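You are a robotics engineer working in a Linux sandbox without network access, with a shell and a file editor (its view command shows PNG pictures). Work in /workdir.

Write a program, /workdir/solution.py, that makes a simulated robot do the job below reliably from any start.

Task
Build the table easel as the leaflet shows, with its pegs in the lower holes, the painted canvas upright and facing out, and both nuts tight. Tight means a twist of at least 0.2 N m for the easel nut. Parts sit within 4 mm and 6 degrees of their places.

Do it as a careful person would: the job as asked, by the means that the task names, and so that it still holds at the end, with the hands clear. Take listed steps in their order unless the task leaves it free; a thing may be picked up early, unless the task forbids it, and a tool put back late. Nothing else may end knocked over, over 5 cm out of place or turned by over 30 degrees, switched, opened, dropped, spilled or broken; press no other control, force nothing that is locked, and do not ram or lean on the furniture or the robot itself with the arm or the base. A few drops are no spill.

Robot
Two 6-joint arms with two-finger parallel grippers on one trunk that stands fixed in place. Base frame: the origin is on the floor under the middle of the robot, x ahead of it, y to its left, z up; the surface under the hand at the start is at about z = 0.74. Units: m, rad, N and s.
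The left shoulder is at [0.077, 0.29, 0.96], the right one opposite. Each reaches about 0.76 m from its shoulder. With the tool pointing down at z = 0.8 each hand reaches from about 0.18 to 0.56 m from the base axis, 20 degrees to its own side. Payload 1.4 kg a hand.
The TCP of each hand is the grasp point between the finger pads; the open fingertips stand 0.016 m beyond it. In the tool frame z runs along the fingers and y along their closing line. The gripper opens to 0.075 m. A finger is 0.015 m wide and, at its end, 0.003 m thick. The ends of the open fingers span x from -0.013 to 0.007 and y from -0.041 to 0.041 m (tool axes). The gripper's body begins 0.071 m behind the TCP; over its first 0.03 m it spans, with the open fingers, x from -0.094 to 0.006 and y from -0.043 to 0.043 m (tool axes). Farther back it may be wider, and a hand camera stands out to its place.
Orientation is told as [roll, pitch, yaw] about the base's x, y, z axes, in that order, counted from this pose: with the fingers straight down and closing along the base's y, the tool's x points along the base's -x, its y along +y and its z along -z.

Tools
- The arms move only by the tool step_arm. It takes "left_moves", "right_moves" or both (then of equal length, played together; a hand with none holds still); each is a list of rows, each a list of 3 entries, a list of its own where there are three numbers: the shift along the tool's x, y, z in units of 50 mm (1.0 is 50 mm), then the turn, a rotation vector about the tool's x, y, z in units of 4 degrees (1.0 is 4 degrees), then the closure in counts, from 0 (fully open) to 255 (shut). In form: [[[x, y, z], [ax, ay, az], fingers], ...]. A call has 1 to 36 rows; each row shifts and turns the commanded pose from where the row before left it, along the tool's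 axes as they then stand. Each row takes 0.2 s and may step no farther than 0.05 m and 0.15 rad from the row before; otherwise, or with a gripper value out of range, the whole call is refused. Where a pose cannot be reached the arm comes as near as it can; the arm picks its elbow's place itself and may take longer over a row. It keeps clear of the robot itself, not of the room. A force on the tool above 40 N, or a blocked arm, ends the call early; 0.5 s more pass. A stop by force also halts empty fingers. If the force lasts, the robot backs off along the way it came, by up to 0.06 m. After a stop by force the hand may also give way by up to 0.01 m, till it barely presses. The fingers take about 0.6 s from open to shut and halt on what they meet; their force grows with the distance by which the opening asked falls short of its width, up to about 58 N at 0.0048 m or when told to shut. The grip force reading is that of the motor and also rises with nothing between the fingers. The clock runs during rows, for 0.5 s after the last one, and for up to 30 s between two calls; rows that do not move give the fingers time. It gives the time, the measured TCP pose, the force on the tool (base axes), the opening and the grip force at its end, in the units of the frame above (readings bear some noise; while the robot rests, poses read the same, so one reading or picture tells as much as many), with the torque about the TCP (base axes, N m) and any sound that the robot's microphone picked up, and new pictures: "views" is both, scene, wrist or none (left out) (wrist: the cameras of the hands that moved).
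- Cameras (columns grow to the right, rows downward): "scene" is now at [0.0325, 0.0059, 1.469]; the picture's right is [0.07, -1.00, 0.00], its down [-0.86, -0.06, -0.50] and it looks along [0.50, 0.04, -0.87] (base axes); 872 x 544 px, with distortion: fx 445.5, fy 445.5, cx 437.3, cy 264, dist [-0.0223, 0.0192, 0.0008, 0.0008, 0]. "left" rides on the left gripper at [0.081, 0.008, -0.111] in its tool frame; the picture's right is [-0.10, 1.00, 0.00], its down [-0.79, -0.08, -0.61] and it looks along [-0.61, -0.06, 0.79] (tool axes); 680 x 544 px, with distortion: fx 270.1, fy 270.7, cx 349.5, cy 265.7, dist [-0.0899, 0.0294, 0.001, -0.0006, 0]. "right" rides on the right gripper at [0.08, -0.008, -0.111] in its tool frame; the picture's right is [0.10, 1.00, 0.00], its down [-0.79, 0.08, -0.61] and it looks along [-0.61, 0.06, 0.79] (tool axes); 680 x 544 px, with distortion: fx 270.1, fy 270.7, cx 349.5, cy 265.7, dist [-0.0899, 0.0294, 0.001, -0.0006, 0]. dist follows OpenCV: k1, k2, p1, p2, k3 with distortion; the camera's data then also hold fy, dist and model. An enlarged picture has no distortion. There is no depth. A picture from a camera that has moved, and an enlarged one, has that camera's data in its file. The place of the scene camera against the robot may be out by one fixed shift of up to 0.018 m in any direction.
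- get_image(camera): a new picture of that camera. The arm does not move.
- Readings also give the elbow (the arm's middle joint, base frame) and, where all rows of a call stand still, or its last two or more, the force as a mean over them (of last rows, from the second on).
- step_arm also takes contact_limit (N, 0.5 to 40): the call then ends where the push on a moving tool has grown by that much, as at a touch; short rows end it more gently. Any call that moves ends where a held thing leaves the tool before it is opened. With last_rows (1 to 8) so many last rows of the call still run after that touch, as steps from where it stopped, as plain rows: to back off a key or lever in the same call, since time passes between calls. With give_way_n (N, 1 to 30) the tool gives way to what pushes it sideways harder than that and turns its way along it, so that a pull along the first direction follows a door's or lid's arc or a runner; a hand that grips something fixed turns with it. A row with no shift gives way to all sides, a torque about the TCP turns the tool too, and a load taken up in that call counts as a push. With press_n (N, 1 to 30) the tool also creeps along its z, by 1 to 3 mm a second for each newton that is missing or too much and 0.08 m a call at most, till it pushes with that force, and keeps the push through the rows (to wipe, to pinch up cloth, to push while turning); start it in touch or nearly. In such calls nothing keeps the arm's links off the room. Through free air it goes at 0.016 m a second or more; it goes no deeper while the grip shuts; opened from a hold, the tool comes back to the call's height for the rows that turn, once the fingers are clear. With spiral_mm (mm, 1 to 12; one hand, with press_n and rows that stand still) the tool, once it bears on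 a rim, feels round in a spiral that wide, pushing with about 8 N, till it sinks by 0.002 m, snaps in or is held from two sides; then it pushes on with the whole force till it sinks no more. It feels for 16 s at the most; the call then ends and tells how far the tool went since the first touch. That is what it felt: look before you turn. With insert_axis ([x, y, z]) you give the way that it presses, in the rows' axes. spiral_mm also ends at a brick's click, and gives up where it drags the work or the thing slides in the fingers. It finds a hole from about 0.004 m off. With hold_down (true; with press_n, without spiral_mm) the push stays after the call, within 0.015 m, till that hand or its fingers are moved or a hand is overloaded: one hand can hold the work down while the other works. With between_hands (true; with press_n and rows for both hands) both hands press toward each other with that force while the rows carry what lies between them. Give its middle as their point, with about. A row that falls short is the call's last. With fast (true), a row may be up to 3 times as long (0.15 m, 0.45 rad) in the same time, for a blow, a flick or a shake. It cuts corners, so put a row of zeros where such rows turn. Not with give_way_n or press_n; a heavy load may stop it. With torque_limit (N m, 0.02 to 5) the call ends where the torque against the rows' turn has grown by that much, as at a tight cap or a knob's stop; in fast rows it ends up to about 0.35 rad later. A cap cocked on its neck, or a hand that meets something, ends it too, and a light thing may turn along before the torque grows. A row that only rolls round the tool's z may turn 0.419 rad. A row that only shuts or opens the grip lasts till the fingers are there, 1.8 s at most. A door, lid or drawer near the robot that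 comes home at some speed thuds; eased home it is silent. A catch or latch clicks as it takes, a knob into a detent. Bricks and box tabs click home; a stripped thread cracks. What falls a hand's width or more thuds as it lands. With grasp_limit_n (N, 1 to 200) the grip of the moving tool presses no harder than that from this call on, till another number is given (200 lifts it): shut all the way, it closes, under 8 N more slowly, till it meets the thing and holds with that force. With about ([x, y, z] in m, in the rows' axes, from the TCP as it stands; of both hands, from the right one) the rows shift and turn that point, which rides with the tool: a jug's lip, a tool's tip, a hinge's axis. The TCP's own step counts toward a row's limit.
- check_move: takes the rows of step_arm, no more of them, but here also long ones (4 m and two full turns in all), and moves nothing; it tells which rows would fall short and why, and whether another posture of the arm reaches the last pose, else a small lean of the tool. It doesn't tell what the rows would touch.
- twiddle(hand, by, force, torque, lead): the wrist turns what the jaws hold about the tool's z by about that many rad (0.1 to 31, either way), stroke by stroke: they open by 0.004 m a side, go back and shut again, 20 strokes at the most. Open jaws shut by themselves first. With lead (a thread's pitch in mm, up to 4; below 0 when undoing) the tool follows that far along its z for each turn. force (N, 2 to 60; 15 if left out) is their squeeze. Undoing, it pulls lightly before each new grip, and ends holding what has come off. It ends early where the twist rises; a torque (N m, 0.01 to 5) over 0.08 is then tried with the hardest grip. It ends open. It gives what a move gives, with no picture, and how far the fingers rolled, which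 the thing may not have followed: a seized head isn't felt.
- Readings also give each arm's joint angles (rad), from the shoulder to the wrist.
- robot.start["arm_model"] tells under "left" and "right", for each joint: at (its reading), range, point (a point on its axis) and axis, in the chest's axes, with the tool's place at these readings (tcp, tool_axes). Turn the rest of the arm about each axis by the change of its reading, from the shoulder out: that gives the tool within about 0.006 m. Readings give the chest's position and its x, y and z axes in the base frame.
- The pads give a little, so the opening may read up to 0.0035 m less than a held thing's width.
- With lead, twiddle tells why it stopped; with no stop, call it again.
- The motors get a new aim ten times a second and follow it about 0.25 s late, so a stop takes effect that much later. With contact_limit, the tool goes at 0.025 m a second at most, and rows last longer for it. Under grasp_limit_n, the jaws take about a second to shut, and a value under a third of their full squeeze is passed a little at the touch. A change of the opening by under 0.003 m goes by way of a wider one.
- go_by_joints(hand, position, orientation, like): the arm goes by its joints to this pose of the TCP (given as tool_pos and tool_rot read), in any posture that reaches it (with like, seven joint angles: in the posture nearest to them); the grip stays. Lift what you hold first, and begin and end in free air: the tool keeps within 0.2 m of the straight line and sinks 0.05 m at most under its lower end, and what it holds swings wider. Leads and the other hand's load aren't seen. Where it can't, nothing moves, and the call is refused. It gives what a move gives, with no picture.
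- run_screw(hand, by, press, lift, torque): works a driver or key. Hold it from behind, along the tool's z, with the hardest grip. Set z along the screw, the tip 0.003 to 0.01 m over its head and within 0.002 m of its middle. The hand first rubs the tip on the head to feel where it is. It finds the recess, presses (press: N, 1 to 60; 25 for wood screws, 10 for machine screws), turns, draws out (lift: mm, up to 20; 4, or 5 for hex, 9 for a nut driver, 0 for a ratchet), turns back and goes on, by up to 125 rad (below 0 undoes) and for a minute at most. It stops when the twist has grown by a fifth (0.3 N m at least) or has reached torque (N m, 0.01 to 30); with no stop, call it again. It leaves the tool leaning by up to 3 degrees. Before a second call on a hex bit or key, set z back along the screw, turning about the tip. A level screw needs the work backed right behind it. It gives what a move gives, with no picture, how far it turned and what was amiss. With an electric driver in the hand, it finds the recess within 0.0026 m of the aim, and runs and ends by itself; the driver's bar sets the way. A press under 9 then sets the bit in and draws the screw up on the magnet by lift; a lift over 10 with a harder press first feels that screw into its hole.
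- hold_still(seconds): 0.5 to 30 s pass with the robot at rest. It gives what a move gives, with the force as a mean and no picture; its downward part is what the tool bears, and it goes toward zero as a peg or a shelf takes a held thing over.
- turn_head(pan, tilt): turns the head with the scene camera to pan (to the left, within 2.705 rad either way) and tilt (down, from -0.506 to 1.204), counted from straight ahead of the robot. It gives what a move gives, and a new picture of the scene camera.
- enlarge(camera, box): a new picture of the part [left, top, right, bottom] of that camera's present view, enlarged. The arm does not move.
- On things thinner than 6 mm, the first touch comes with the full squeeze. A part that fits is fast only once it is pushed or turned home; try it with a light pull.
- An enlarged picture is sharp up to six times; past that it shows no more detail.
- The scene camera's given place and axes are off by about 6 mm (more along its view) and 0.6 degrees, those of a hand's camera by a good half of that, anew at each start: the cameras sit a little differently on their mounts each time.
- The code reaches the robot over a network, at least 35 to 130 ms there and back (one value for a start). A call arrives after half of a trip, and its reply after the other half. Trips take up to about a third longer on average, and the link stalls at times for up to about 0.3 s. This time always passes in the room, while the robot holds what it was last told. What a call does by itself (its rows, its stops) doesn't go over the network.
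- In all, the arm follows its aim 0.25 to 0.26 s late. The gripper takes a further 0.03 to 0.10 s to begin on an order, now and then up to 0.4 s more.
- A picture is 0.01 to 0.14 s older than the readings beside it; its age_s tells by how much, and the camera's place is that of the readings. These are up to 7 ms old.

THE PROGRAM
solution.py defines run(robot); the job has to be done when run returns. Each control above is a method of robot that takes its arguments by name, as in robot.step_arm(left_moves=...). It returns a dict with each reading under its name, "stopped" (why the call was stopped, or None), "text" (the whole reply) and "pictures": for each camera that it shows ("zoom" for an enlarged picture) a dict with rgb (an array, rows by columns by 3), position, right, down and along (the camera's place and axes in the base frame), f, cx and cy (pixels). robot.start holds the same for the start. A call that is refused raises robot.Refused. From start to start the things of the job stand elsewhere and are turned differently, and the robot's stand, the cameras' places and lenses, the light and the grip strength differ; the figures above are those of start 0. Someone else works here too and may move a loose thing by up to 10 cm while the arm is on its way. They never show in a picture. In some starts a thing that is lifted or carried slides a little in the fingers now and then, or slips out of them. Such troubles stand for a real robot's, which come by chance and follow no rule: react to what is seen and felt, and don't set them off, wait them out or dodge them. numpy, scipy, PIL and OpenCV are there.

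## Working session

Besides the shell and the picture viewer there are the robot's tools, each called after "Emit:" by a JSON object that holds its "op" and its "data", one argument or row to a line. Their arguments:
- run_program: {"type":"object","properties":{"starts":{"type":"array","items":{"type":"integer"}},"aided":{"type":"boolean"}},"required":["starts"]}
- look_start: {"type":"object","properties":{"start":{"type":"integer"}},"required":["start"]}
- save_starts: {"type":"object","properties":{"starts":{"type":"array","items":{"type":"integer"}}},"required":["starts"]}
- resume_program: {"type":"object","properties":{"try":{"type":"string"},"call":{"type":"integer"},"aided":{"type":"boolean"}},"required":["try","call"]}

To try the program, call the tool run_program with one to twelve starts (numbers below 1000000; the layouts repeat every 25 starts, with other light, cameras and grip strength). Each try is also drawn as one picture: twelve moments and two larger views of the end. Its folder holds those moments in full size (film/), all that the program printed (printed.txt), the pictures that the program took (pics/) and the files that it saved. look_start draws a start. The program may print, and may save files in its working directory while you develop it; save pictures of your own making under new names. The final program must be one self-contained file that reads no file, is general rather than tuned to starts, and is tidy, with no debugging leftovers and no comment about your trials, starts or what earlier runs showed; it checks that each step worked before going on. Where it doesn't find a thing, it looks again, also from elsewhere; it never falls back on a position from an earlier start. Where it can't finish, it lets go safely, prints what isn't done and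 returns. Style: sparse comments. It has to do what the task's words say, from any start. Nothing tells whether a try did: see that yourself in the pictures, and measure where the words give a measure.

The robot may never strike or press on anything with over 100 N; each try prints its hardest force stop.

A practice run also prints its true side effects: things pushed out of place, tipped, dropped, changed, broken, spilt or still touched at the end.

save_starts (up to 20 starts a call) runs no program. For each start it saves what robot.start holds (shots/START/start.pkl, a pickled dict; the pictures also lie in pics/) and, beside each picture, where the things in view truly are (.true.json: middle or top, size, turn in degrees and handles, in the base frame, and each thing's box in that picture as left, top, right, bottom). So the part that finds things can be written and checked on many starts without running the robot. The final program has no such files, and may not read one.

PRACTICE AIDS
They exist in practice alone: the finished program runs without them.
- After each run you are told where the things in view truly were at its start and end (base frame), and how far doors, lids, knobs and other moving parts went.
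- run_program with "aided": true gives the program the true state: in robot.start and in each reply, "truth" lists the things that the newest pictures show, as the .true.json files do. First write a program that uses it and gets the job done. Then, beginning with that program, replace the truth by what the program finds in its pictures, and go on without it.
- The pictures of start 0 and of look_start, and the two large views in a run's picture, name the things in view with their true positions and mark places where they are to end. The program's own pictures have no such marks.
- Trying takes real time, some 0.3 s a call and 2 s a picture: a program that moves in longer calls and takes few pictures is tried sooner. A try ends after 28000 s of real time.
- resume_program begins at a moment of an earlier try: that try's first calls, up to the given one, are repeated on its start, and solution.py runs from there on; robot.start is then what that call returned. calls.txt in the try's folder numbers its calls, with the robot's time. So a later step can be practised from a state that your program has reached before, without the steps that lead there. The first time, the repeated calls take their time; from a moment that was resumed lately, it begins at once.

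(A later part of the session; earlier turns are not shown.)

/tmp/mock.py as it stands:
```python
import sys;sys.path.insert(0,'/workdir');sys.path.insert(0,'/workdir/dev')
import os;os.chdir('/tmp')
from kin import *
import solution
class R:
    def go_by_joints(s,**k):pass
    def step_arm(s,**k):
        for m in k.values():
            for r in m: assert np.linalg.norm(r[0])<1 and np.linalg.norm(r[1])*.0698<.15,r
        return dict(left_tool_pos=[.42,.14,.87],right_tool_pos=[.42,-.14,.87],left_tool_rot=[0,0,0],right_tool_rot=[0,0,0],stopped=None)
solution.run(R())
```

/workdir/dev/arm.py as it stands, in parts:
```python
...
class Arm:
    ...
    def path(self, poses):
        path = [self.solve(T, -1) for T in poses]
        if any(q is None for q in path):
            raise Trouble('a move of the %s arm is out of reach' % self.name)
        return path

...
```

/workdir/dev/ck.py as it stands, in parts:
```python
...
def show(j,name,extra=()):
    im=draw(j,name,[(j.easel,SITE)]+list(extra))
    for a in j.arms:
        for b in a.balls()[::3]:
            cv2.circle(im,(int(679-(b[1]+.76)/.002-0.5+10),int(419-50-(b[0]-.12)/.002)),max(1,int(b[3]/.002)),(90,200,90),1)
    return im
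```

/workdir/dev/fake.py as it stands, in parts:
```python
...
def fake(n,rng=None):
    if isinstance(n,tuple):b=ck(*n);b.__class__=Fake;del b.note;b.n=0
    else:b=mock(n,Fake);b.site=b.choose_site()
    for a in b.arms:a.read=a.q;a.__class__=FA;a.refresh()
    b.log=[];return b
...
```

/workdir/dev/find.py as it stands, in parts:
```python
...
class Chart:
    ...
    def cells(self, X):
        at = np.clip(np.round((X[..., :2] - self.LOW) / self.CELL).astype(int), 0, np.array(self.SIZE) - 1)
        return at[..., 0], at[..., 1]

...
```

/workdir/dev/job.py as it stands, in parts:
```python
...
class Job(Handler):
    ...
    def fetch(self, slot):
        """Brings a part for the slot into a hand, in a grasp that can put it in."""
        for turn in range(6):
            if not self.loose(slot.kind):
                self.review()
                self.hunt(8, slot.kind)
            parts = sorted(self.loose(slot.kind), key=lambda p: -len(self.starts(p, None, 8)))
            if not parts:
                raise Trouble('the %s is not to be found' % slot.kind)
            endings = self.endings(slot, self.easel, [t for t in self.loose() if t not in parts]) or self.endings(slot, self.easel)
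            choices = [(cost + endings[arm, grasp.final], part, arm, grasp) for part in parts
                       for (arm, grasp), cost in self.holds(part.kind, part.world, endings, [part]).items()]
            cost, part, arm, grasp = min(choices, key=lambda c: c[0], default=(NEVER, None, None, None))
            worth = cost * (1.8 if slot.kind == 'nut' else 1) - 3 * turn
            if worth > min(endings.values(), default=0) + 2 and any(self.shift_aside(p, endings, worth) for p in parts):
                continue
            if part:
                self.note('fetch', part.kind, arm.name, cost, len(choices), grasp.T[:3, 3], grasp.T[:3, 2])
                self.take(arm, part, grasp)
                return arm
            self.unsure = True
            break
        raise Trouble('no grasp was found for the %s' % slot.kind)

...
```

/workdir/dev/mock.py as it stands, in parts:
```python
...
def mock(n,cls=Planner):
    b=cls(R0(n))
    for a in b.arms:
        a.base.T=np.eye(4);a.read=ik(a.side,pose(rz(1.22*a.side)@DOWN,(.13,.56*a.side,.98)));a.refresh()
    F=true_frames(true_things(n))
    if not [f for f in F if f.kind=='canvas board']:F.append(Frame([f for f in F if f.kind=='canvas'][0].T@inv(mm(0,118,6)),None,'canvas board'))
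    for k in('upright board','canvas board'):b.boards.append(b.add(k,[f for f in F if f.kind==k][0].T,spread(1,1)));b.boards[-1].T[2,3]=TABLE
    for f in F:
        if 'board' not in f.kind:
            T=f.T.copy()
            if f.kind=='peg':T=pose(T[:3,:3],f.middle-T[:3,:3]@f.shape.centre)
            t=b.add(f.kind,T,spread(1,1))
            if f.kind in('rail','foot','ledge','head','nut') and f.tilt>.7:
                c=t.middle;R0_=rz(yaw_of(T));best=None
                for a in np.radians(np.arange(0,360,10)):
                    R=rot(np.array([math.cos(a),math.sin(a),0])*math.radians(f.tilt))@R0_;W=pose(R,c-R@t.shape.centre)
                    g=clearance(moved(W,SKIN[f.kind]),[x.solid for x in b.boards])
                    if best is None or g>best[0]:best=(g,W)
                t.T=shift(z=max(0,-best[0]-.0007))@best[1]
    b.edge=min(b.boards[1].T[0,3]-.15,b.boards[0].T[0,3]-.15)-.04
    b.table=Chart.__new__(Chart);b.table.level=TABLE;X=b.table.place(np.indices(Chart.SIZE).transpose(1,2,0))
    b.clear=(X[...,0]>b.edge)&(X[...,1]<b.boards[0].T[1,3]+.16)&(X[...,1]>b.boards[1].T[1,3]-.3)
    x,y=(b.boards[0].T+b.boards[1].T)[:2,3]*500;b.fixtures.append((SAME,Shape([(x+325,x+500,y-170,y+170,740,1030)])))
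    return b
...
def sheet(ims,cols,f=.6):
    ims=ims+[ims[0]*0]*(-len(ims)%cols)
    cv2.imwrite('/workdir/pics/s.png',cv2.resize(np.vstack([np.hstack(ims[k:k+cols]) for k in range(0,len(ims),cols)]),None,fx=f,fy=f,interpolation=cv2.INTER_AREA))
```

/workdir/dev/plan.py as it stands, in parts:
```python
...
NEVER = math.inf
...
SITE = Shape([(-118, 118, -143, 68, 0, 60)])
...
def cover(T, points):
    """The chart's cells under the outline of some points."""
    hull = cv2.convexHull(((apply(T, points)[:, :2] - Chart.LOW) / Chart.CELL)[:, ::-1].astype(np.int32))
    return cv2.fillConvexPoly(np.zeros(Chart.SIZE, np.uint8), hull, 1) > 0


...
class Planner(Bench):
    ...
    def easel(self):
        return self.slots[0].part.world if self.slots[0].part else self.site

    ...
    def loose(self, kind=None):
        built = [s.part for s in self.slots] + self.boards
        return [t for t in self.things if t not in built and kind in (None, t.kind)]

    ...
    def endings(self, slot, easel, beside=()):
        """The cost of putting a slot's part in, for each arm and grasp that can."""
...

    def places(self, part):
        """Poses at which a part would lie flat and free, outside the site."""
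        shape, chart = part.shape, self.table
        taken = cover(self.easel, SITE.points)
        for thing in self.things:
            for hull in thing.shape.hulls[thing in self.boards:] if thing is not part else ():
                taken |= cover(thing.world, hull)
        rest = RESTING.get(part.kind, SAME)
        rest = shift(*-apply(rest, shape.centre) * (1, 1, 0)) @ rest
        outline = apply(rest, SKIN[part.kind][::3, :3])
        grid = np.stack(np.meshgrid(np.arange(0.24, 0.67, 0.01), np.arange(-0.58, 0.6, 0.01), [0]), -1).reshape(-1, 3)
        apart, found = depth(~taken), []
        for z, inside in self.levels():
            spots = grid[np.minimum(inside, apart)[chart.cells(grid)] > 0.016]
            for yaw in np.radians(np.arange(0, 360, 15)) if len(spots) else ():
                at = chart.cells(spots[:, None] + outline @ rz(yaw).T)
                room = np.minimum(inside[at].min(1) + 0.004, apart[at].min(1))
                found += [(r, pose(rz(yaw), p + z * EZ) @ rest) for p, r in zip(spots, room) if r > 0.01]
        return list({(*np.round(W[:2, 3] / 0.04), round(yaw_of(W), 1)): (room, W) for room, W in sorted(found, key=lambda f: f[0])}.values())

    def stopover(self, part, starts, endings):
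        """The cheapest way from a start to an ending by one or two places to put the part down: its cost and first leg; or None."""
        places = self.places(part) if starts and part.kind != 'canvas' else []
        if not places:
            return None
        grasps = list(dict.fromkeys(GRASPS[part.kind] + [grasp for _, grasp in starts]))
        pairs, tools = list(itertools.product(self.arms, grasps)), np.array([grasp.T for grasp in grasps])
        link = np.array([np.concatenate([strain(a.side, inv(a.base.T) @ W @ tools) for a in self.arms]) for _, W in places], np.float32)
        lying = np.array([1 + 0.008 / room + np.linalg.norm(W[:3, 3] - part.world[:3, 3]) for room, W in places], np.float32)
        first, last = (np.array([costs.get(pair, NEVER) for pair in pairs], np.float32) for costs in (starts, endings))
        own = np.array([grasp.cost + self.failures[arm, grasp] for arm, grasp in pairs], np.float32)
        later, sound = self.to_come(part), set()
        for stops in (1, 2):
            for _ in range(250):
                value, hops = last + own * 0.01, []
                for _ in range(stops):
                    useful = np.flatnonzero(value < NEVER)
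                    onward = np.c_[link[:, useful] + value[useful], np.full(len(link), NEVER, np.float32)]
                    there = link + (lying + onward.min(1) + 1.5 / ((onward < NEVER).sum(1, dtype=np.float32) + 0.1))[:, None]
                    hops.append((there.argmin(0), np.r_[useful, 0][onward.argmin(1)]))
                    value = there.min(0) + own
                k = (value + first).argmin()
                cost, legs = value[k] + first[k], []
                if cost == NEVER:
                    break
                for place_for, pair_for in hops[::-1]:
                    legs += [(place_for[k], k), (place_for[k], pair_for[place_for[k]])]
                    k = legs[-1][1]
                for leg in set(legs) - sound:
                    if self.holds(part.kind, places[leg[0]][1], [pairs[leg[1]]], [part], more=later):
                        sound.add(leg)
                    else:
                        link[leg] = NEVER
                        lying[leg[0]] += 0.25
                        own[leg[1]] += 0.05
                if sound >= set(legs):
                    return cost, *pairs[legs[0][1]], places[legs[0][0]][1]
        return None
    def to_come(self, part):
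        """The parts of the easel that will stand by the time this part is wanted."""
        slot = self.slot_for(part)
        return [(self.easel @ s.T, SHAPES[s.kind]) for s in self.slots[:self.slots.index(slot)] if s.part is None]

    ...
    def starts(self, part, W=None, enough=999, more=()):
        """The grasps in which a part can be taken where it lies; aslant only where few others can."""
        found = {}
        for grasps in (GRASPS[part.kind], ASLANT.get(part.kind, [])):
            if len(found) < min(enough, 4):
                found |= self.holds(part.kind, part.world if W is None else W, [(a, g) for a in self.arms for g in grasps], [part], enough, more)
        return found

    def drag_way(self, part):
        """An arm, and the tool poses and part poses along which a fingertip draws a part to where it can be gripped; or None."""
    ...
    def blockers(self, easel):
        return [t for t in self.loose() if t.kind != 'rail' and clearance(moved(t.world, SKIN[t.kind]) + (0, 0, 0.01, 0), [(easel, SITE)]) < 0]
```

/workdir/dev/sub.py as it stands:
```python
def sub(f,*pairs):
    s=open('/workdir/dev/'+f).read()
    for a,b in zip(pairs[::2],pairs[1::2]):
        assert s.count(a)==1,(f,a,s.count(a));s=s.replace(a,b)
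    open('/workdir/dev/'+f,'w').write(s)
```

View /workdir/pics/s.png

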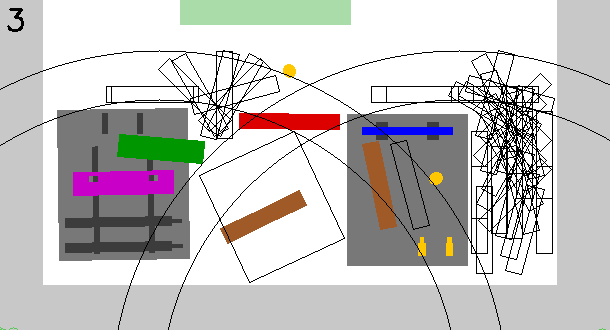

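```bash
cd /workdir/dev; export OMP_NUM_THREADS=1 OPENBLAS_NUM_THREADS=1; python - <<'E'
from sub import sub
sub('plan.py','''    def places(self, part):
        """Poses at which a part would lie flat and free, outside the site."""
        shape, chart = part.shape, self.table
        taken = cover(self.easel, SITE.points)
''','''    def places(self, part, outside):
        """Poses at which a part would lie flat and free, each with the room around it; outside the site, or else near it."""
        shape, chart = part.shape, self.table
        taken = cover(self.easel, SITE.points) & outside
''','''            spots = grid[np.minimum(inside, apart)[chart.cells(grid)] > 0.016]
''','''            spots = grid[np.minimum(inside, apart)[chart.cells(grid)] > 0.016]
            spots = spots[outside | (np.linalg.norm((spots - self.easel[:3, 3])[:, :2], axis=1) < 0.2)]
''','np.round(W[:2, 3] / 0.04)','np.round(W[:2, 3] / 0.03)','''        places = self.places(part) if starts and part.kind != 'canvas' else []
        if not places:
            return None
''','''        places = self.places(part, True) if starts and part.kind != 'canvas' else []
        if not places:
            return None
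        outside, places = len(places), places + self.places(part, False)
        banned = np.where((np.arange(len(places)) < outside) | (not self.to_come(part)), 0, NEVER).astype(np.float32)
''','''                for _ in range(stops):
''','''                for hop in range(stops):
''','''(lying + onward.min(1) + 1.5''','''(lying + (0 if hop else banned) + onward.min(1) + 1.5''',
'''        later, sound = self.to_come(part), set()''','''        later, sound = self.to_come(part), set()''','''[part], more=later):''','''[part], more=later if leg[0] < outside else ()):''',
'''        lying = np.array([1 + 0.008''','''        lying = np.array([1.2 + 0.008''')
sub('job.py','''            parts = sorted(self.loose(slot.kind), key=lambda p: -len(self.starts(p, None, 8)))
''','''            parts = [p for p in self.blockers(self.easel) if p.kind == slot.kind == 'foot'] or self.loose(slot.kind)
            parts.sort(key=lambda p: -len(self.starts(p, None, 8)))
''','''            endings = self.endings(slot, self.easel, [t for t in self.loose() if t not in parts]) or''','''            endings = self.endings(slot, self.easel, [t for t in self.loose() if t.kind != slot.kind]) or''')
sub('mock.py','b.boards[0].T[1,3]+.16','b.boards[0].T[1,3]+.2')
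E
cat /tmp/o1 | tail -n +4; pkill -f fake.py; (timeout 570 python fake.py "[3,0,10,9,13,17,11,7,16,18,21,22]" > /tmp/o1 2>&1 &) ; cat > /tmp/a6.py <<'E'
import sys;sys.path.insert(0,'/workdir/dev')
from fake import *
ims=[]
for n,kind in [(('036_start9',45),'foot'),(('036_start10',33),'rail'),(('036_start0',32),'ledge'),(('036_start3',32),'nut')]:
    b=fake(n);p=min(b.loose(kind),key=lambda p:len(b.starts(p)));t0=time.time();r=b.drag_way(p)
    print(n,p.middle,len(b.starts(p)),r and (r[0].name,len(r[1])),time.time()-t0)
    ims.append(show(b,n[0],[(W,p.shape) for W in r[2]] if r else []))
sheet(ims,2,1)
E
python /tmp/a6.py
```

```text
7 OK 35s 0.43 0.04 15 as foot R 2.164|as foot R 3.862|drag head R 9|as head R 6.003|as ledge L 3.45|as head R 2.587|as nut R 4.161|span 2.1|as nut R 3.614|span 2.6
('036_start9', 45) [ 0.5564 -0.2175  0.7698] 15 ('right', 3) 0.5211746692657471
('036_start10', 33) [ 0.7645 -0.1313  0.7491] 0 ('right', 11) 0.8748013973236084
('036_start0', 32) [0.6512 0.2219 0.7502] 0 None 2.124046564102173
('036_start3', 32) [0.719  0.0382 0.7472] 0 ('left', 3) 0.21804094314575195
```

View /workdir/pics/s.png

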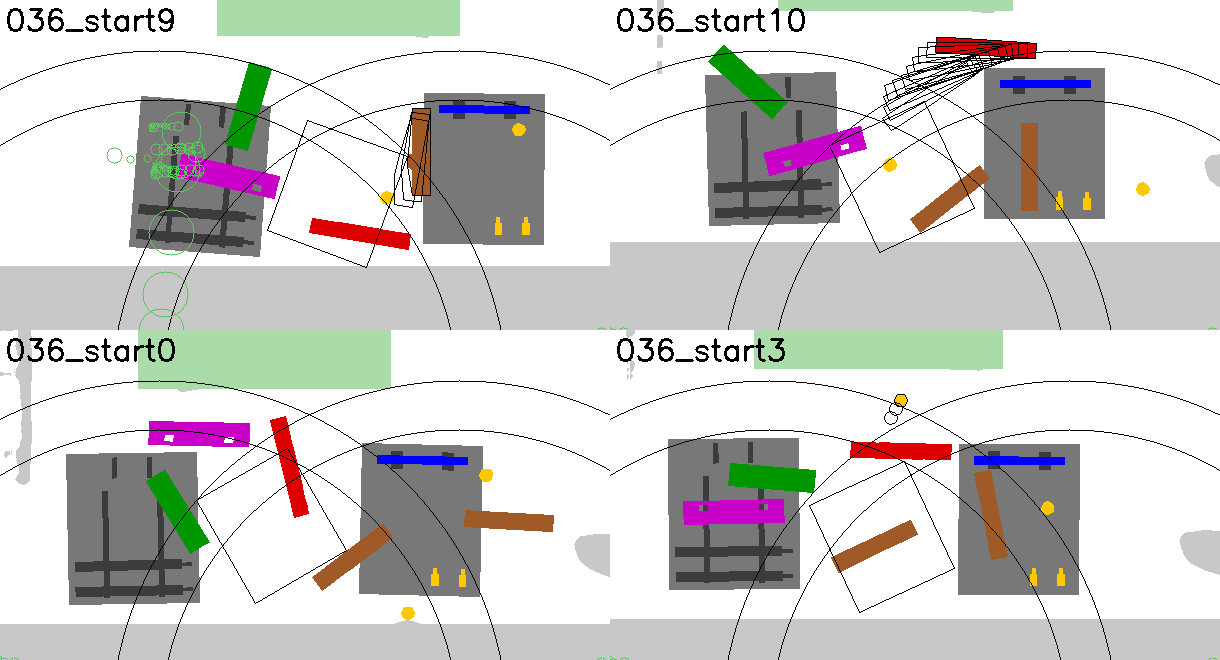

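```bash
cat /tmp/o1 | tail -80; wc -l /workdir/dev/*.py; ps aux | grep python | head
```

```text
   258 /workdir/dev/arm.py
   117 /workdir/dev/belief.py
   164 /workdir/dev/bench.py
    85 /workdir/dev/body.py
    13 /workdir/dev/ck.py
    50 /workdir/dev/dims.py
    21 /workdir/dev/dims2.py
    33 /workdir/dev/explore.py
    48 /workdir/dev/fake.py
   135 /workdir/dev/find.py
   159 /workdir/dev/geom.py
   314 /workdir/dev/handle.py
    57 /workdir/dev/harness.py
   548 /workdir/dev/job.py
   164 /workdir/dev/kin.py
    42 /workdir/dev/mock.py
    23 /workdir/dev/parts.py
   482 /workdir/dev/plan.py
     6 /workdir/dev/sh.py
     5 /workdir/dev/sub.py
    15 /workdir/dev/truth.py
    38 /workdir/dev/util.py
   266 /workdir/dev/vision.py
   289 /workdir/dev/vision_old.py
  3332 total
agent     7868  0.0  0.0   7696  3216 ?        S    08:20   0:00 timeout 570 python fake.py [3,0,10,9,13,17,11,7,16,18,21,22]
agent     7895  0.0  0.0   4320  2656 ?        S    08:20   0:00 grep python
```

```bash
cd /workdir/dev; cat job.py
```

```text
from handle import *


PLAYS = {'foot': adjoint(mm(0, 60.8)) @ spread((0.3, 0.3, 0.1), (0.1, 0.1, 1)) @ adjoint(mm(0, 60.8)).T,
         'upright': spread(0.6, (1.3, 1.3, 1.5)), 'peg': spread(1, (3, 0.1, 3)), 'ledge': spread(1, 2), 'canvas': spread(3, 2),
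         'head': spread(2, 2), 'nut': spread(2, 2)}
TRIES = 0.0005 * np.array([(0, 0), (0, 0), (1, 1), (0, 0), (-1, -1), (1, -1), (0, 0), (-1, 1), (2, 0), (-2, 0), (0, 2), (0, -2)])


class Job(Handler):
    """Builds the easel, slot by slot."""

    pressing = slot = threaded = None

    def prepare(self):
        for arm in self.arms:
            T = self.parking(arm)
            self.call('go_by_joints', hand=arm.name, position=T[:3, 3].tolist(), orientation=euler_of(T))
            arm.command = ik(arm.side, T)
        self.survey()
        self.mark('surveyed')
        for arm in self.arms:
            self.calibrate(arm)
            self.park(arm)
        self.hunt(3)
        self.site = self.choose_site()
        self.note('site', self.site[:3, 3], yaw_of(self.site))
        self.mark('prepared')

    def mark(self, name):
        pass

    def shift_aside(self, part, endings, worth=NEVER):
        """Puts a part where it is easier to take, if there is a way that is worth it; tells whether it did."""
        starts = self.starts(part)
        found = self.stopover(part, starts, endings)
        if not found and part in self.blockers(self.easel):
            found = self.stopover(part, starts, {(arm, grasp): grasp.cost for arm in self.arms for grasp in GRASPS[part.kind]})
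        if found and found[0] < worth:
            cost, arm, grasp, W = found
            self.note('aside', part.kind, arm.name, cost, grasp.slant, W[:3, 3], yaw_of(W))
            self.take(arm, part, grasp)
            self.put_down(arm, W)
        elif worth == NEVER and (found := self.drag_way(part)):
            self.drag(part, found)
        else:
            return False
        self.mark('aside')
        return True

    def lay_aside(self, arm):
        part = arm.held
        found = self.stopover(part, {(arm, self.present_grasp(arm)): 0}, self.endings(self.slot_for(part), self.easel))
        if found:
            self.put_down(arm, found[3])
        return bool(found)

    def make_room(self, slot):
        """Clears the site, and brings near what will be out of reach once the easel stands; tells whether it moved a part."""
        blockers = [t for t in self.blockers(self.easel) if t.kind != slot.kind]
        far = [t for t in self.loose() if t.kind not in ('canvas', 'rail') and slot.kind == 'rail' and self.moves[t.kind] < 3
               and not self.behind_canvas(t) and len(self.starts(t, None, 3, self.to_come(t))) < 3]
        for part in blockers + far:
            self.moves[part.kind] += 1
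            if self.moves[part.kind] < 9 and self.shift_aside(part, self.endings(self.slot_for(part), self.easel)):
                return True
        return False

    def behind_canvas(self, part):
        return part.kind in ('head', 'nut') and any(np.linalg.norm((part.middle - c.middle)[:2]) < 0.13 for c in self.loose('canvas'))

    def fetch(self, slot):
        """Brings a part for the slot into a hand, in a grasp that can put it in."""
        for turn in range(6):
            if not self.loose(slot.kind):
                self.review()
                self.hunt(8, slot.kind)
            parts = [p for p in self.blockers(self.easel) if p.kind == slot.kind == 'foot'] or self.loose(slot.kind)
            parts.sort(key=lambda p: -len(self.starts(p, None, 8)))
            if not parts:
                raise Trouble('the %s is not to be found' % slot.kind)
            endings = self.endings(slot, self.easel, [t for t in self.loose() if t.kind != slot.kind]) or self.endings(slot, self.easel)
            choices = [(cost + endings[arm, grasp.final], part, arm, grasp) for part in parts
                       for (arm, grasp), cost in self.holds(part.kind, part.world, endings, [part]).items()]
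            cost, part, arm, grasp = min(choices, key=lambda c: c[0], default=(NEVER, None, None, None))
            worth = cost * (1.8 if slot.kind == 'nut' else 1) - 3 * turn
            if worth > min(endings.values(), default=0) + 2 and any(self.shift_aside(p, endings, worth) for p in parts):
                continue
            if part:
                self.note('fetch', part.kind, arm.name, cost, len(choices), grasp.T[:3, 3], grasp.T[:3, 2])
                self.take(arm, part, grasp)
                return arm
            self.unsure = True
            break
        raise Trouble('no grasp was found for the %s' % slot.kind)

    def turned(self, arm, slot):
        """Gives the held part the axes of the best of the turns in which it can go into its slot."""
        room = Room(arm, self.built_before(slot, self.easel))
        self.belief.turn(arm.held, inv(slot.best_turn(room, self.easel, inv(arm.held.T), arm.width + 0.01)))

    def lay_rail(self, arm, slot):
        part = arm.held
        self.put_down(arm, self.site)
        slot.part = part
        self.belief.insist(part, None, pose(rz(yaw_of(part.world)), (*part.world[:2, 3], TABLE)), spread((300, 300, 0.2), (0.1, 0.1, 300)))

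    def guide(self, slot, base=None, tilt=0.):
        """How the held part is led in: by its key, or tilted, by its hole for one of two bases."""
        self.slot, self.base, self.tilt = slot, base, pose(ry(tilt))
        self.key = slot.key if base is None else shift((inv(slot.T) @ base.T)[0, 3]) @ slot.key

    def aim(self, out=0., aside=(0, 0)):
        """The pose for the key on the parts that it goes on, drawn out by some way."""
        slot = self.slot
        K = slot.T @ self.key @ shift(z=out)
        if len(slot.on) == 1:
            return slot.on[0].part.world @ inv(slot.on[0].T) @ K @ shift(*aside)
        ends = {s: s.part.world @ shift(z=(inv(s.T) @ K)[2, 3]) for s in slot.on}
        a, b = ends.values()
        x = unit(a[:3, 3] - b[:3, 3])
        y = unit(np.cross(a[:3, 2] + b[:3, 2], x))
        return pose(np.array([x, y, np.cross(x, y)]).T, ends.get(self.base, (a + b) / 2)[:3, 3]) @ shift(*aside)

    def tool_at(self, arm, out=0., aside=(0, 0)):
        return self.aim(out, aside) @ self.tilt @ inv(arm.held.T @ self.key)

    def miss(self, arm):
        """How the held part's key lies to its way in: aside, still to go, and turned."""
        K = arm.held.world @ self.key @ inv(self.tilt)
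        out = offset(self.aim(), K)[2]
        return offset(self.aim(out), K) + np.r_[0, 0, out, 0, 0, 0]

    def shaken(self, size=1.):
        """Takes in that the easel may have slid on the table, and its uprights rocked in their sockets."""
        self.belief.loosen(self.slots[0].part, spread((size, size, 0), (0, 0, 0.6 * size)))
        for slot in self.slots:
            if slot.part and slot.kind == 'upright':
                self.belief.loosen(slot.part, spread(0.05, np.array([0.25, 0.4, 0.3]) * size + (size > 1) * 0.5), slot.part.world @ mm(z=14))

    def relocate(self):
        """Finds the easel again after it may have been pushed some way."""
        self.belief.loosen(self.slots[0].part, spread((10, 10, 0), (0, 0, 5)))
        built = [s.part for s in self.slots if s.part]
        good = self.look(None, [built], apply(self.easel, (0, -0.04, 0.06)), 0.4)[0].good
        self.note('relocate', good, self.easel[:3, 3], yaw_of(self.easel))
        return good

    def beside(self, arm, poses):
        """The room that is left for the other arm while this one goes through some poses."""
        swept = [arm.balls(q) for q in (arm.solve(T, -1) for T in [arm.T] + poses) if q is not None]
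        swept += [moved(T, self.load(arm)) + (0, 0, 0, 0.008) for T in poses if arm.held]
        return Room(self.other(arm), self.solids(), np.vstack(swept))

    def steady(self, room, feet, grasps):
        """Holds the easel down by a foot: in a grip, or under shut fingers."""
        arm, options = room.arm, [(foot, g) for foot in feet for g in grasps]
        rise = shift(z=0.005 * (grasps is PRESSES))
        costs = [room.cost(rise @ foot.world @ g.T, g.open) + g.cost for foot, g in options]
        for k in np.argsort(costs)[:30]:
            foot, grasp = options[k]
            above = room.way_out(rise @ foot.world @ grasp.T, grasp.open) if costs[k] < NEVER else None
            if above is not None and self.room(arm).route(arm.q, arm.solve(above), arm.opening) is not None:
                break
        else:
            return False
        self.note('steady', arm.name, costs[k], grasp.T[:3, 3], grasp.T[:3, 2])
        self.go(arm, arm.solve(above), grasp.open + 0.004)
        self.glance(arm, foot)
        self.pressing, T = arm, foot.world @ grasp.T
        if grasp.width:
            self.surround(arm, foot, grasp, T, above)
            arm.grip(0)
            T = arm.T
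        else:
            arm.line(shift(z=0.006) @ T)
            arm.settle(shift(z=0.004) @ T, 1.5, 1, 2)
        arm.push([T] * 2, -2.5 * EZ, FINGERTIP)
        arm.push([T] * 2, -8 * EZ, FINGERTIP)
        self.note('presses', offset(T, arm.T), arm.force, arm.opening)
        return True

    def unsteady(self):
        arm, self.pressing = self.pressing, None
        if arm:
            arm.push([arm.T] * 2, 0 * EZ, FINGERTIP)
            if arm.opening > 0.02:
                arm.grip(arm.opening + 0.014)
            arm.line(shift(z=0.005) @ arm.T, free=False)
            self.back_off(arm, arm.opening)

    def observers(self, arm, out):
        """The cameras that are to watch a part go in; the other hand comes to help where its view adds much."""
        other, room = self.other(arm), self.beside(arm, [self.tool_at(arm, z) for z in np.linspace(out, 0, 3 + int(out / 0.025))])
        if self.slot.kind == 'peg' and self.steady(room, [self.slot.on[0].on[0].part], PRESSES):
            return [arm, None, other]
        weights = np.array([1, 1, 0.2, 0.02 ** 2, 0.02 ** 2, 0.02 ** 2])
        q = self.vantage(other, [arm.held] + [s.part for s in self.slot.on], self.aim(out), self.slot.span, weights, room)
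        if q is None or self.room(other).route(other.q, q, WIDEST) is None:
            return [arm, None]
        self.go(other, q, WIDEST)
        self.glance(other)
        return [arm, None, other]

    def inspect(self, arm, out):
        """Looks at the held part and the parts that it goes on."""
        slot = self.slot
        parts = [arm.held] + [s.part for s in slot.on]
        middle = self.aim(out) @ inv(self.key) @ slot.key @ shift(z=min(0, slot.mouth - out) * (out > slot.mouth))
        seen, missed = self.watch(self.eyes, parts, middle, slot.span)
        self.note('seen', self.miss(arm), len(seen), len(missed))
        if missed:
            if arm.held in missed:
                self.feel(arm)
            if missed - {arm.held}:
                self.relocate()
            seen, missed = self.watch(self.eyes, parts, middle, slot.span)
        if not seen >= ({self.base.part} if self.base else set(parts[1:])) or (missed and out > slot.mouth):
            raise Trouble('the %s and its place are not both to be seen' % slot.kind)
        return self.miss(arm)

    def align(self, arm, out, within=1.):
        """Looks and corrects till the held part is on its way in, some way out."""
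        for _ in range(4):
            miss = self.inspect(arm, out)
            if np.abs(miss[:2]).max() * 1000 < within and np.abs(miss[3:]).max() < 0.02:
                return
            arm.settle(self.tool_at(arm, out), (within / 2, within / 2, 1.5), 0.5, 2, arm.held.T @ self.key)

    def shove(self, arm, out, force, wiggle=0.):
        """Moves the held part along its way in and pushes, rocking it by wiggle degrees; gives how far it still has to go."""
        key, goal, start = arm.held.T @ self.key, self.aim(out) @ self.tilt, self.miss(arm)[2]
        poses = [self.aim(z) @ self.tilt for z in np.linspace(start, out, int(abs(start - out) / 0.005) + 2)[1:]] + [goal] * 2
        if wiggle:
            sway = [math.radians(wiggle) * np.array([math.cos(t), math.sin(t), 0.6 * math.sin(1.5 * t)]) for t in np.arange(10) * 1.2]
            poses += [goal @ pose(rot(v)) for v in sway] + [goal] * 2
        arm.push([K @ inv(key) for K in poses], -force * goal[:3, 2], key[:3, 3])
        self.note('shove', out * 1000, force, wiggle, self.miss(arm), arm.force)
        return self.miss(arm)[2]

    def enter(self, arm, depth=0.0055, above=0.003):
        """Tries the part at the mouth, a little elsewhere each time, till it goes in."""
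        mouth, level = self.slot.mouth, self.slot.kind == 'peg'
        for k, aside in enumerate(TRIES):
            arm.line(self.tool_at(arm, mouth + above, aside), 0.03, False)
            if k % 3 == 0:
                self.shaken(0.5 * (k > 0))
                self.align(arm, mouth + above)
            self.note('settle', arm.settle(self.tool_at(arm, mouth + above, aside), (0.4, 0.4, 1.5), 0.5, 4, arm.held.T @ self.key))
            arm.line(self.tool_at(arm, mouth - depth, aside), 0.015, False)
            self.note('peck', self.miss(arm))
            if self.miss(arm)[2] > mouth - 0.0035:
                self.shove(arm, mouth - depth, 2.5 if self.pressing else 1.2, 0.7)
            if level:
                self.shaken(1.5)
                self.inspect(arm, mouth)
            if self.miss(arm)[2] < mouth - 0.003:
                return
        raise Trouble('the %s does not go in' % self.slot.kind)

    def home(self, arm, force):
        """Pushes a part that has entered all the way in."""
        while (stage := self.miss(arm)[2] - 0.025) > 0.008:
            if self.shove(arm, stage, 0.5) > stage + 0.006 and self.shove(arm, stage, force, 1) > stage + 0.006:
                raise Trouble('the %s sticks on its way' % self.slot.kind)
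        left = self.shove(arm, 0, min(1, force / 2))
        for share, wiggle in ((0.5, 0), (1, 1), (1, 2)):
            if left > 0.0012:
                left = self.shove(arm, 0, share * force, wiggle)
        if left > 0.003:
            raise Trouble('the %s does not go home' % self.slot.kind)

    def present(self, arm, slot):
        """Carries the held part to just before its slot, and sets the cameras on it."""
        self.guide(slot)
        self.go(arm, arm.path([self.aim() @ inv(slot.key) @ slot.shifts[0] @ inv(arm.held.T)])[0])
        self.shaken()
        self.feel(arm)
        self.glance(arm, arm.held)
        self.eyes = self.observers(arm, slot.mouth + 0.003)
        self.mark('over ' + slot.kind)

    def release(self, arm, slot):
        """Lets go of a part in its slot and checks that it sits there; if not, grips it again to push it home."""
        part, parent = arm.held, slot.on[0] if slot.kind in ('upright', 'peg') else self.slots[0]
        for last in (False, False, True):
            grasp = self.present_grasp(arm)
            self.shove(arm, 0, 0)
            self.let_go(arm, 0.008)
            self.shaken()
            self.belief.attach(part, parent.part)
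            if slot.kind == 'upright':
                part.T = part.T @ mm(z=14) @ pose(rx(-0.018)) @ mm(z=-14)
            fit = self.glance(arm, part).get(part)
            if not (fit and fit.good):
                self.belief.loosen(part, spread(3, 3), part.world @ shift(*part.shape.centre))
                if not self.watch([arm, None], [part] + [s.part for s in slot.on], part.world, 1.3 * slot.span)[0] >= {part}:
                    self.belief.attach(part, None)
                    self.unsure = True
                    raise Trouble('the %s has not stayed in its place' % part.kind)
            place = self.aim() @ inv(self.key)
            miss = offset(place, part.world)
            self.note('placed', miss)
            if last or (np.abs(miss[:3]).max() < 0.0024 and np.abs(miss[3:] * (1, part.kind != 'peg', 1)).max() < 0.08):
                break
            self.seize(arm, part, grasp)
            self.lay_canvas(arm, slot) if slot.kind == 'canvas' else self.home(arm, 5)
        self.unsteady()
        slot.part = part
        self.belief.insist(part, parent.part, inv(parent.part.world) @ place, PLAYS[slot.kind])

    def lay_foot(self, arm, slot):
        self.enter(arm)
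        self.home(arm, 4)

    lay_upright = lay_foot

    def lay_peg(self, arm, slot):
        self.enter(arm)
        for force, wiggle, near in ((0.5, 0, 0.001), (2, 1, 0.001), (3, 2, 0.002), (4, 2, 0.003)):
            self.shove(arm, -0.001, force, wiggle)
            self.shaken(1.5)
            if self.inspect(arm, slot.mouth)[2] < near:
                return
        raise Trouble('the peg does not go home')

    def lay_ledge(self, arm, slot):
        """Tilted a little, it takes the upright far from the hand first, and then leads that one along."""
        hand = inv(arm.held.T)[0, 3]
        far, near = sorted(slot.on, key=lambda s: s.T[0, 3] * hand)
        for base in (far, near):
            self.guide(slot, base, math.copysign(0.075, far.T[0, 3]))
            self.enter(arm, above=0.003 if base is far else 0.002)
        self.guide(slot)
        self.home(arm, 2.5)

    lay_head = lay_ledge

    def lay_canvas(self, arm, slot):
        arm.line(self.tool_at(arm, 0.013, (0, -0.004)))
        self.inspect(arm, 0.013)
        arm.settle(self.tool_at(arm, 0.013, (0, -0.003)), (1.5, 1, 1.5), 0.7, 3, arm.held.T)
        arm.line(self.tool_at(arm, 0.003, (0, -0.002)), 0.02, False)
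        self.home(arm, 2)

    def stroke(self, start, end, out, sink=0.):
        """Tool poses that turn around a stud from one angle to another."""
        n = int(abs(end - start) / 0.13) + 1
        return [self.aim(out - sink * k / n) @ pose(rz(start + (end - start) * k / n)) @ self.hold for k in range(1, n + 1)]

    def angle(self, arm):
        return (yaw_of(inv(self.aim()) @ arm.T @ inv(self.hold)) - 1) % -(2 * np.pi) + 1

    def height(self, nut, eyes):
        """How far a nut is seen to stand above the head rail."""
        head = self.slots[9].part
        self.shaken(0.7)
        self.belief.loosen(head, spread((0.1, 0.1, 0.02), (0.3, 0.05, 0.2)), self.aim())
        self.belief.loosen(nut, spread((0.1, 0.1, 0.8), (0.3, 0.3, 0)))
        seen, missed = self.watch(eyes, [nut, head, self.slot.on[0].part], nut.world, 0.07)
        if missed:
            self.relocate()
            seen, missed = self.watch(eyes, [nut, head, self.slot.on[0].part], nut.world, 0.07)
        self.note('height', (inv(head.world) @ nut.world)[:3, 3] * 1000, offset(self.aim(), nut.world)[:3] * 1000, len(seen), len(missed))
        return (inv(head.world) @ nut.world)[2, 3] - head.shape.high[2] if seen >= {nut, head} else None

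    def start_nut(self, arm, span):
        """Sets the nut on its stud and turns it, till a light pull shows that the thread has taken."""
        nut, mouth = arm.held, self.slot.mouth
        for aside in TRIES[1:]:
            arm.line(self.tool_at(arm, mouth + 0.005), 0.03)
            self.shaken(0.7)
            self.align(arm, mouth + 0.005, 0.9)
            self.hold = inv(nut.T)
            arm.settle(self.tool_at(arm, mouth + 0.002, aside), (0.4, 0.4, 1.5), 0.5, 4, nut.T)
            arm.line(self.tool_at(arm, mouth - 0.001, aside), 0.015, False)
            out = self.shove(arm, mouth - 0.0005, 1.5)
            if out < mouth - 0.003:
                continue
            arm.push(self.stroke(0, -span, out, 0.0005), -1.5 * self.aim()[:3, 2], nut.T[:3, 3])
            arm.line(self.stroke(-span, -span, mouth + 0.0035)[0], 0.015, False)
            upright = self.slot.on[0]
            self.belief.loosen(upright.part, spread((0, 0, 2), 0))
            height = self.height(nut, self.eyes)
            self.belief.loosen(upright.part, spread((0, 0, 3), 0))
            self.belief.insist(upright.part, upright.on[0].part, FLOOR, spread((300, 300, 0.2), 300))
            self.note('pulled', self.miss(arm), arm.force)
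            if height is not None and height < mouth + 0.0008:
                arm.push(self.stroke(-span, -span, out) * 3, -1.5 * self.aim()[:3, 2], nut.T[:3, 3])
                return
            arm.follow(arm.path(self.stroke(-span, 0, mouth + 0.005)))
        raise Trouble('the nut does not take the thread')

    def regrip(self, arm, nut, angle, force):
        """Opens, turns the hand back around the nut and grips it again; gives the nut's height."""
        for _ in range(3):
            arm.grip(0.037)
            out = max(0, offset(self.aim(), nut.world)[2])
            arm.follow(arm.path(self.stroke(self.angle(arm), angle, out)))
            height = self.height(nut, [arm])
            goal = self.stroke(angle, angle, offset(self.aim(), nut.world)[2])[0]
            for within, tries in ((1.2, 2), (2.5, 3)):
                arm.settle(goal, within, within, tries, inv(self.hold))
            arm.grip(0, force)
            if 0.021 < arm.opening < 0.029:
                return height
        raise Trouble('the fingers missed the nut')

    def run_down(self, arm, nut, span):
        for _ in range(int(4 + 55 / span)):
            height = self.regrip(arm, nut, 0, 28)
            path = arm.path(self.stroke(0, -span, offset(self.aim(), nut.world)[2], 0.00017 * span))
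            arm.anchor()
            stopped = arm.send(arm.aims(path)[0], torque_limit=0.12)['stopped']
            nut.T = nut.T @ shift(z=0.00017 * self.angle(arm))
            self.note('stroke', self.angle(arm), arm.opening)
            if stopped and (height or 0) < 0.0015:
                return
        raise Trouble('the nut does not come down')

    def twist(self, arm, goal):
        """Turns the gripped nut on in small steps; tells whether it has come to stand the twist."""
        axis, out = self.aim()[:3, 2], offset(self.aim(), arm.T @ inv(self.hold))[2]
        felt = [0.1, 0.1]
        while np.mean(felt[-2:]) < goal and self.angle(arm) > -0.65 and len(felt) < 24:
            poses = self.stroke(self.angle(arm), self.angle(arm) - 0.045, out) * 3
            reply = arm.push(poses, 0 * EZ, (0, 0, 0), (0.06 - np.mean(felt[-2:])) * axis)
            felt.append(np.array(reply[arm.name + '_moment']) @ axis)
            self.note('twist', felt[-1], math.degrees(self.angle(arm)), arm.force, (inv(self.aim()) @ arm.T @ inv(self.hold))[:3, 3] * 1000)
        return np.mean(felt[-2:]) >= goal

    def lay_nut(self, arm, slot):
        nut = arm.held
        high, low = slot.arc(Room(arm, self.built_before(slot, self.easel)), self.aim(), inv(nut.T), 0.036)
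        span = min(high - low - 0.15, 3.3)
        self.belief.attach(self.slots[9].part, slot.on[0].part)
        self.start_nut(arm, span)
        self.belief.attach(nut, slot.on[0].part)
        arm.held, nut.T, self.threaded = None, nut.T @ pose(rz(span)), (arm, nut, span)
        self.mark('started')

    def tighten(self, arm, nut):
        arm.grip(0.037)
        room = self.beside(arm, self.stroke(self.angle(arm), 0, 0) + self.stroke(0, -0.8, 0))
        if not any(self.steady(room, [s.part for s in self.slots[1:3]], grasps) for grasps in (GRASPS['foot'], PRESSES)):
            raise Trouble('the easel cannot be held down')
        for goal in (0.4, 0.4, 0.38, 0.35, 0.33):
            self.regrip(arm, nut, -0.1, 200)
            if self.twist(arm, goal):
                arm.grip(0.037)
                self.back_off(arm, 0.037)
                return self.unsteady()
        raise Trouble('the nut does not get tight')

    def screw(self, slot):
        """Runs down and tightens the nut that has taken its thread."""
        arm, nut, span = self.threaded
        self.guide(slot)
        if gap(arm.T, nut.world)[0] > 0.025:
            out = offset(self.aim(), nut.world)[2]
            above = self.room(arm).way_out(self.stroke(-span / 2, -span / 2, out)[0], 0.037, far=0.03)
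            self.go(arm, arm.path([self.stroke(-span / 2, -span / 2, out + 0.016)[0] if above is None else above])[0], 0.037)
            self.height(nut, [arm, None])
            arm.line(self.stroke(-span / 2, -span / 2, offset(self.aim(), nut.world)[2])[0])
        self.run_down(arm, nut, span)
        self.mark('seated')
        self.tighten(arm, nut)
        slot.part, self.threaded = nut, None

    def carrier(self):
        return next((a for a in self.arms if a.held), None)

    def fill(self, slot):
        if self.carrier() and self.carrier().held.kind != slot.kind:
            if not self.lay_aside(self.carrier()):
                raise Trouble('there is no place to put the %s down' % self.carrier().held.kind)
        if not (self.carrier() or self.threaded):
            if self.unsure:
                return self.review()
            if slot.kind in ('rail', 'foot') and self.make_room(slot):
                return
            self.turned(self.fetch(slot), slot)
            self.mark('holds ' + slot.kind)
        arm = self.carrier()
        if arm:
            if slot.on and self.slot is not slot:
                self.present(arm, slot)
            getattr(self, 'lay_' + slot.kind)(arm, slot)
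        if self.threaded:
            self.screw(slot)
        elif slot.on:
            self.release(arm, slot)
        self.slot = self.tried = None
        self.mark('done ' + slot.kind)

    def withdraw(self, arm):
        """Draws the held part back out along its way in."""
        out = self.slot.shifts[0][:3, 3] @ self.slot.key[:3, 2]
        if self.miss(arm)[2] < out - 0.003 and np.abs(self.miss(arm)[:2]).max() < 0.03:
            self.shove(arm, out, -0.5)

    def recover(self, again):
        """Frees both hands after a trouble. A part that has given trouble again is put down for a new grasp."""
        if self.tried:
            self.failures[self.tried] += 0.7
        for arm in self.arms:
            arm.grip(0, 45) if arm.held else arm.anchor()
            if arm.held and not arm.holding():
                self.note('dropped', arm.held.kind, arm.T[:3, 3])
                self.forget(arm.held)
                arm.held, self.unsure = None, True
        arm, slot = self.carrier(), self.slot
        if arm and slot:
            self.withdraw(arm)
        self.slot = None
        self.unsteady()
        for idle in self.arms:
            if idle is not arm and self.room(idle).gap(idle.q, idle.opening) < 0.006:
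                idle.grip(idle.opening + 0.012)
                self.back_off(idle, idle.opening)
        if self.slots[0].part:
            self.park(self.other(arm) if arm else self.arms[1])
            self.shaken(3)
            self.relocate()
        if arm and again:
            self.lay_aside(arm)

    def build(self):
        if self.site is None:
            self.prepare()
        troubles, mend = collections.Counter(), False
        while slot := next((s for s in self.slots if s.part is None), None):
            try:
                if mend:
                    mend = False
                    self.recover(troubles[slot] % 2 == 0)
                    self.mark('recovered')
                self.fill(slot)
            except Trouble as trouble:
                self.note('TROUBLE', trouble)
                self.mark('trouble')
                troubles[slot] += 1
                mend = True
                if troubles[slot] > 6:
                    raise
        for arm in self.arms:
            self.park(arm)
        self.mark('finished')
```

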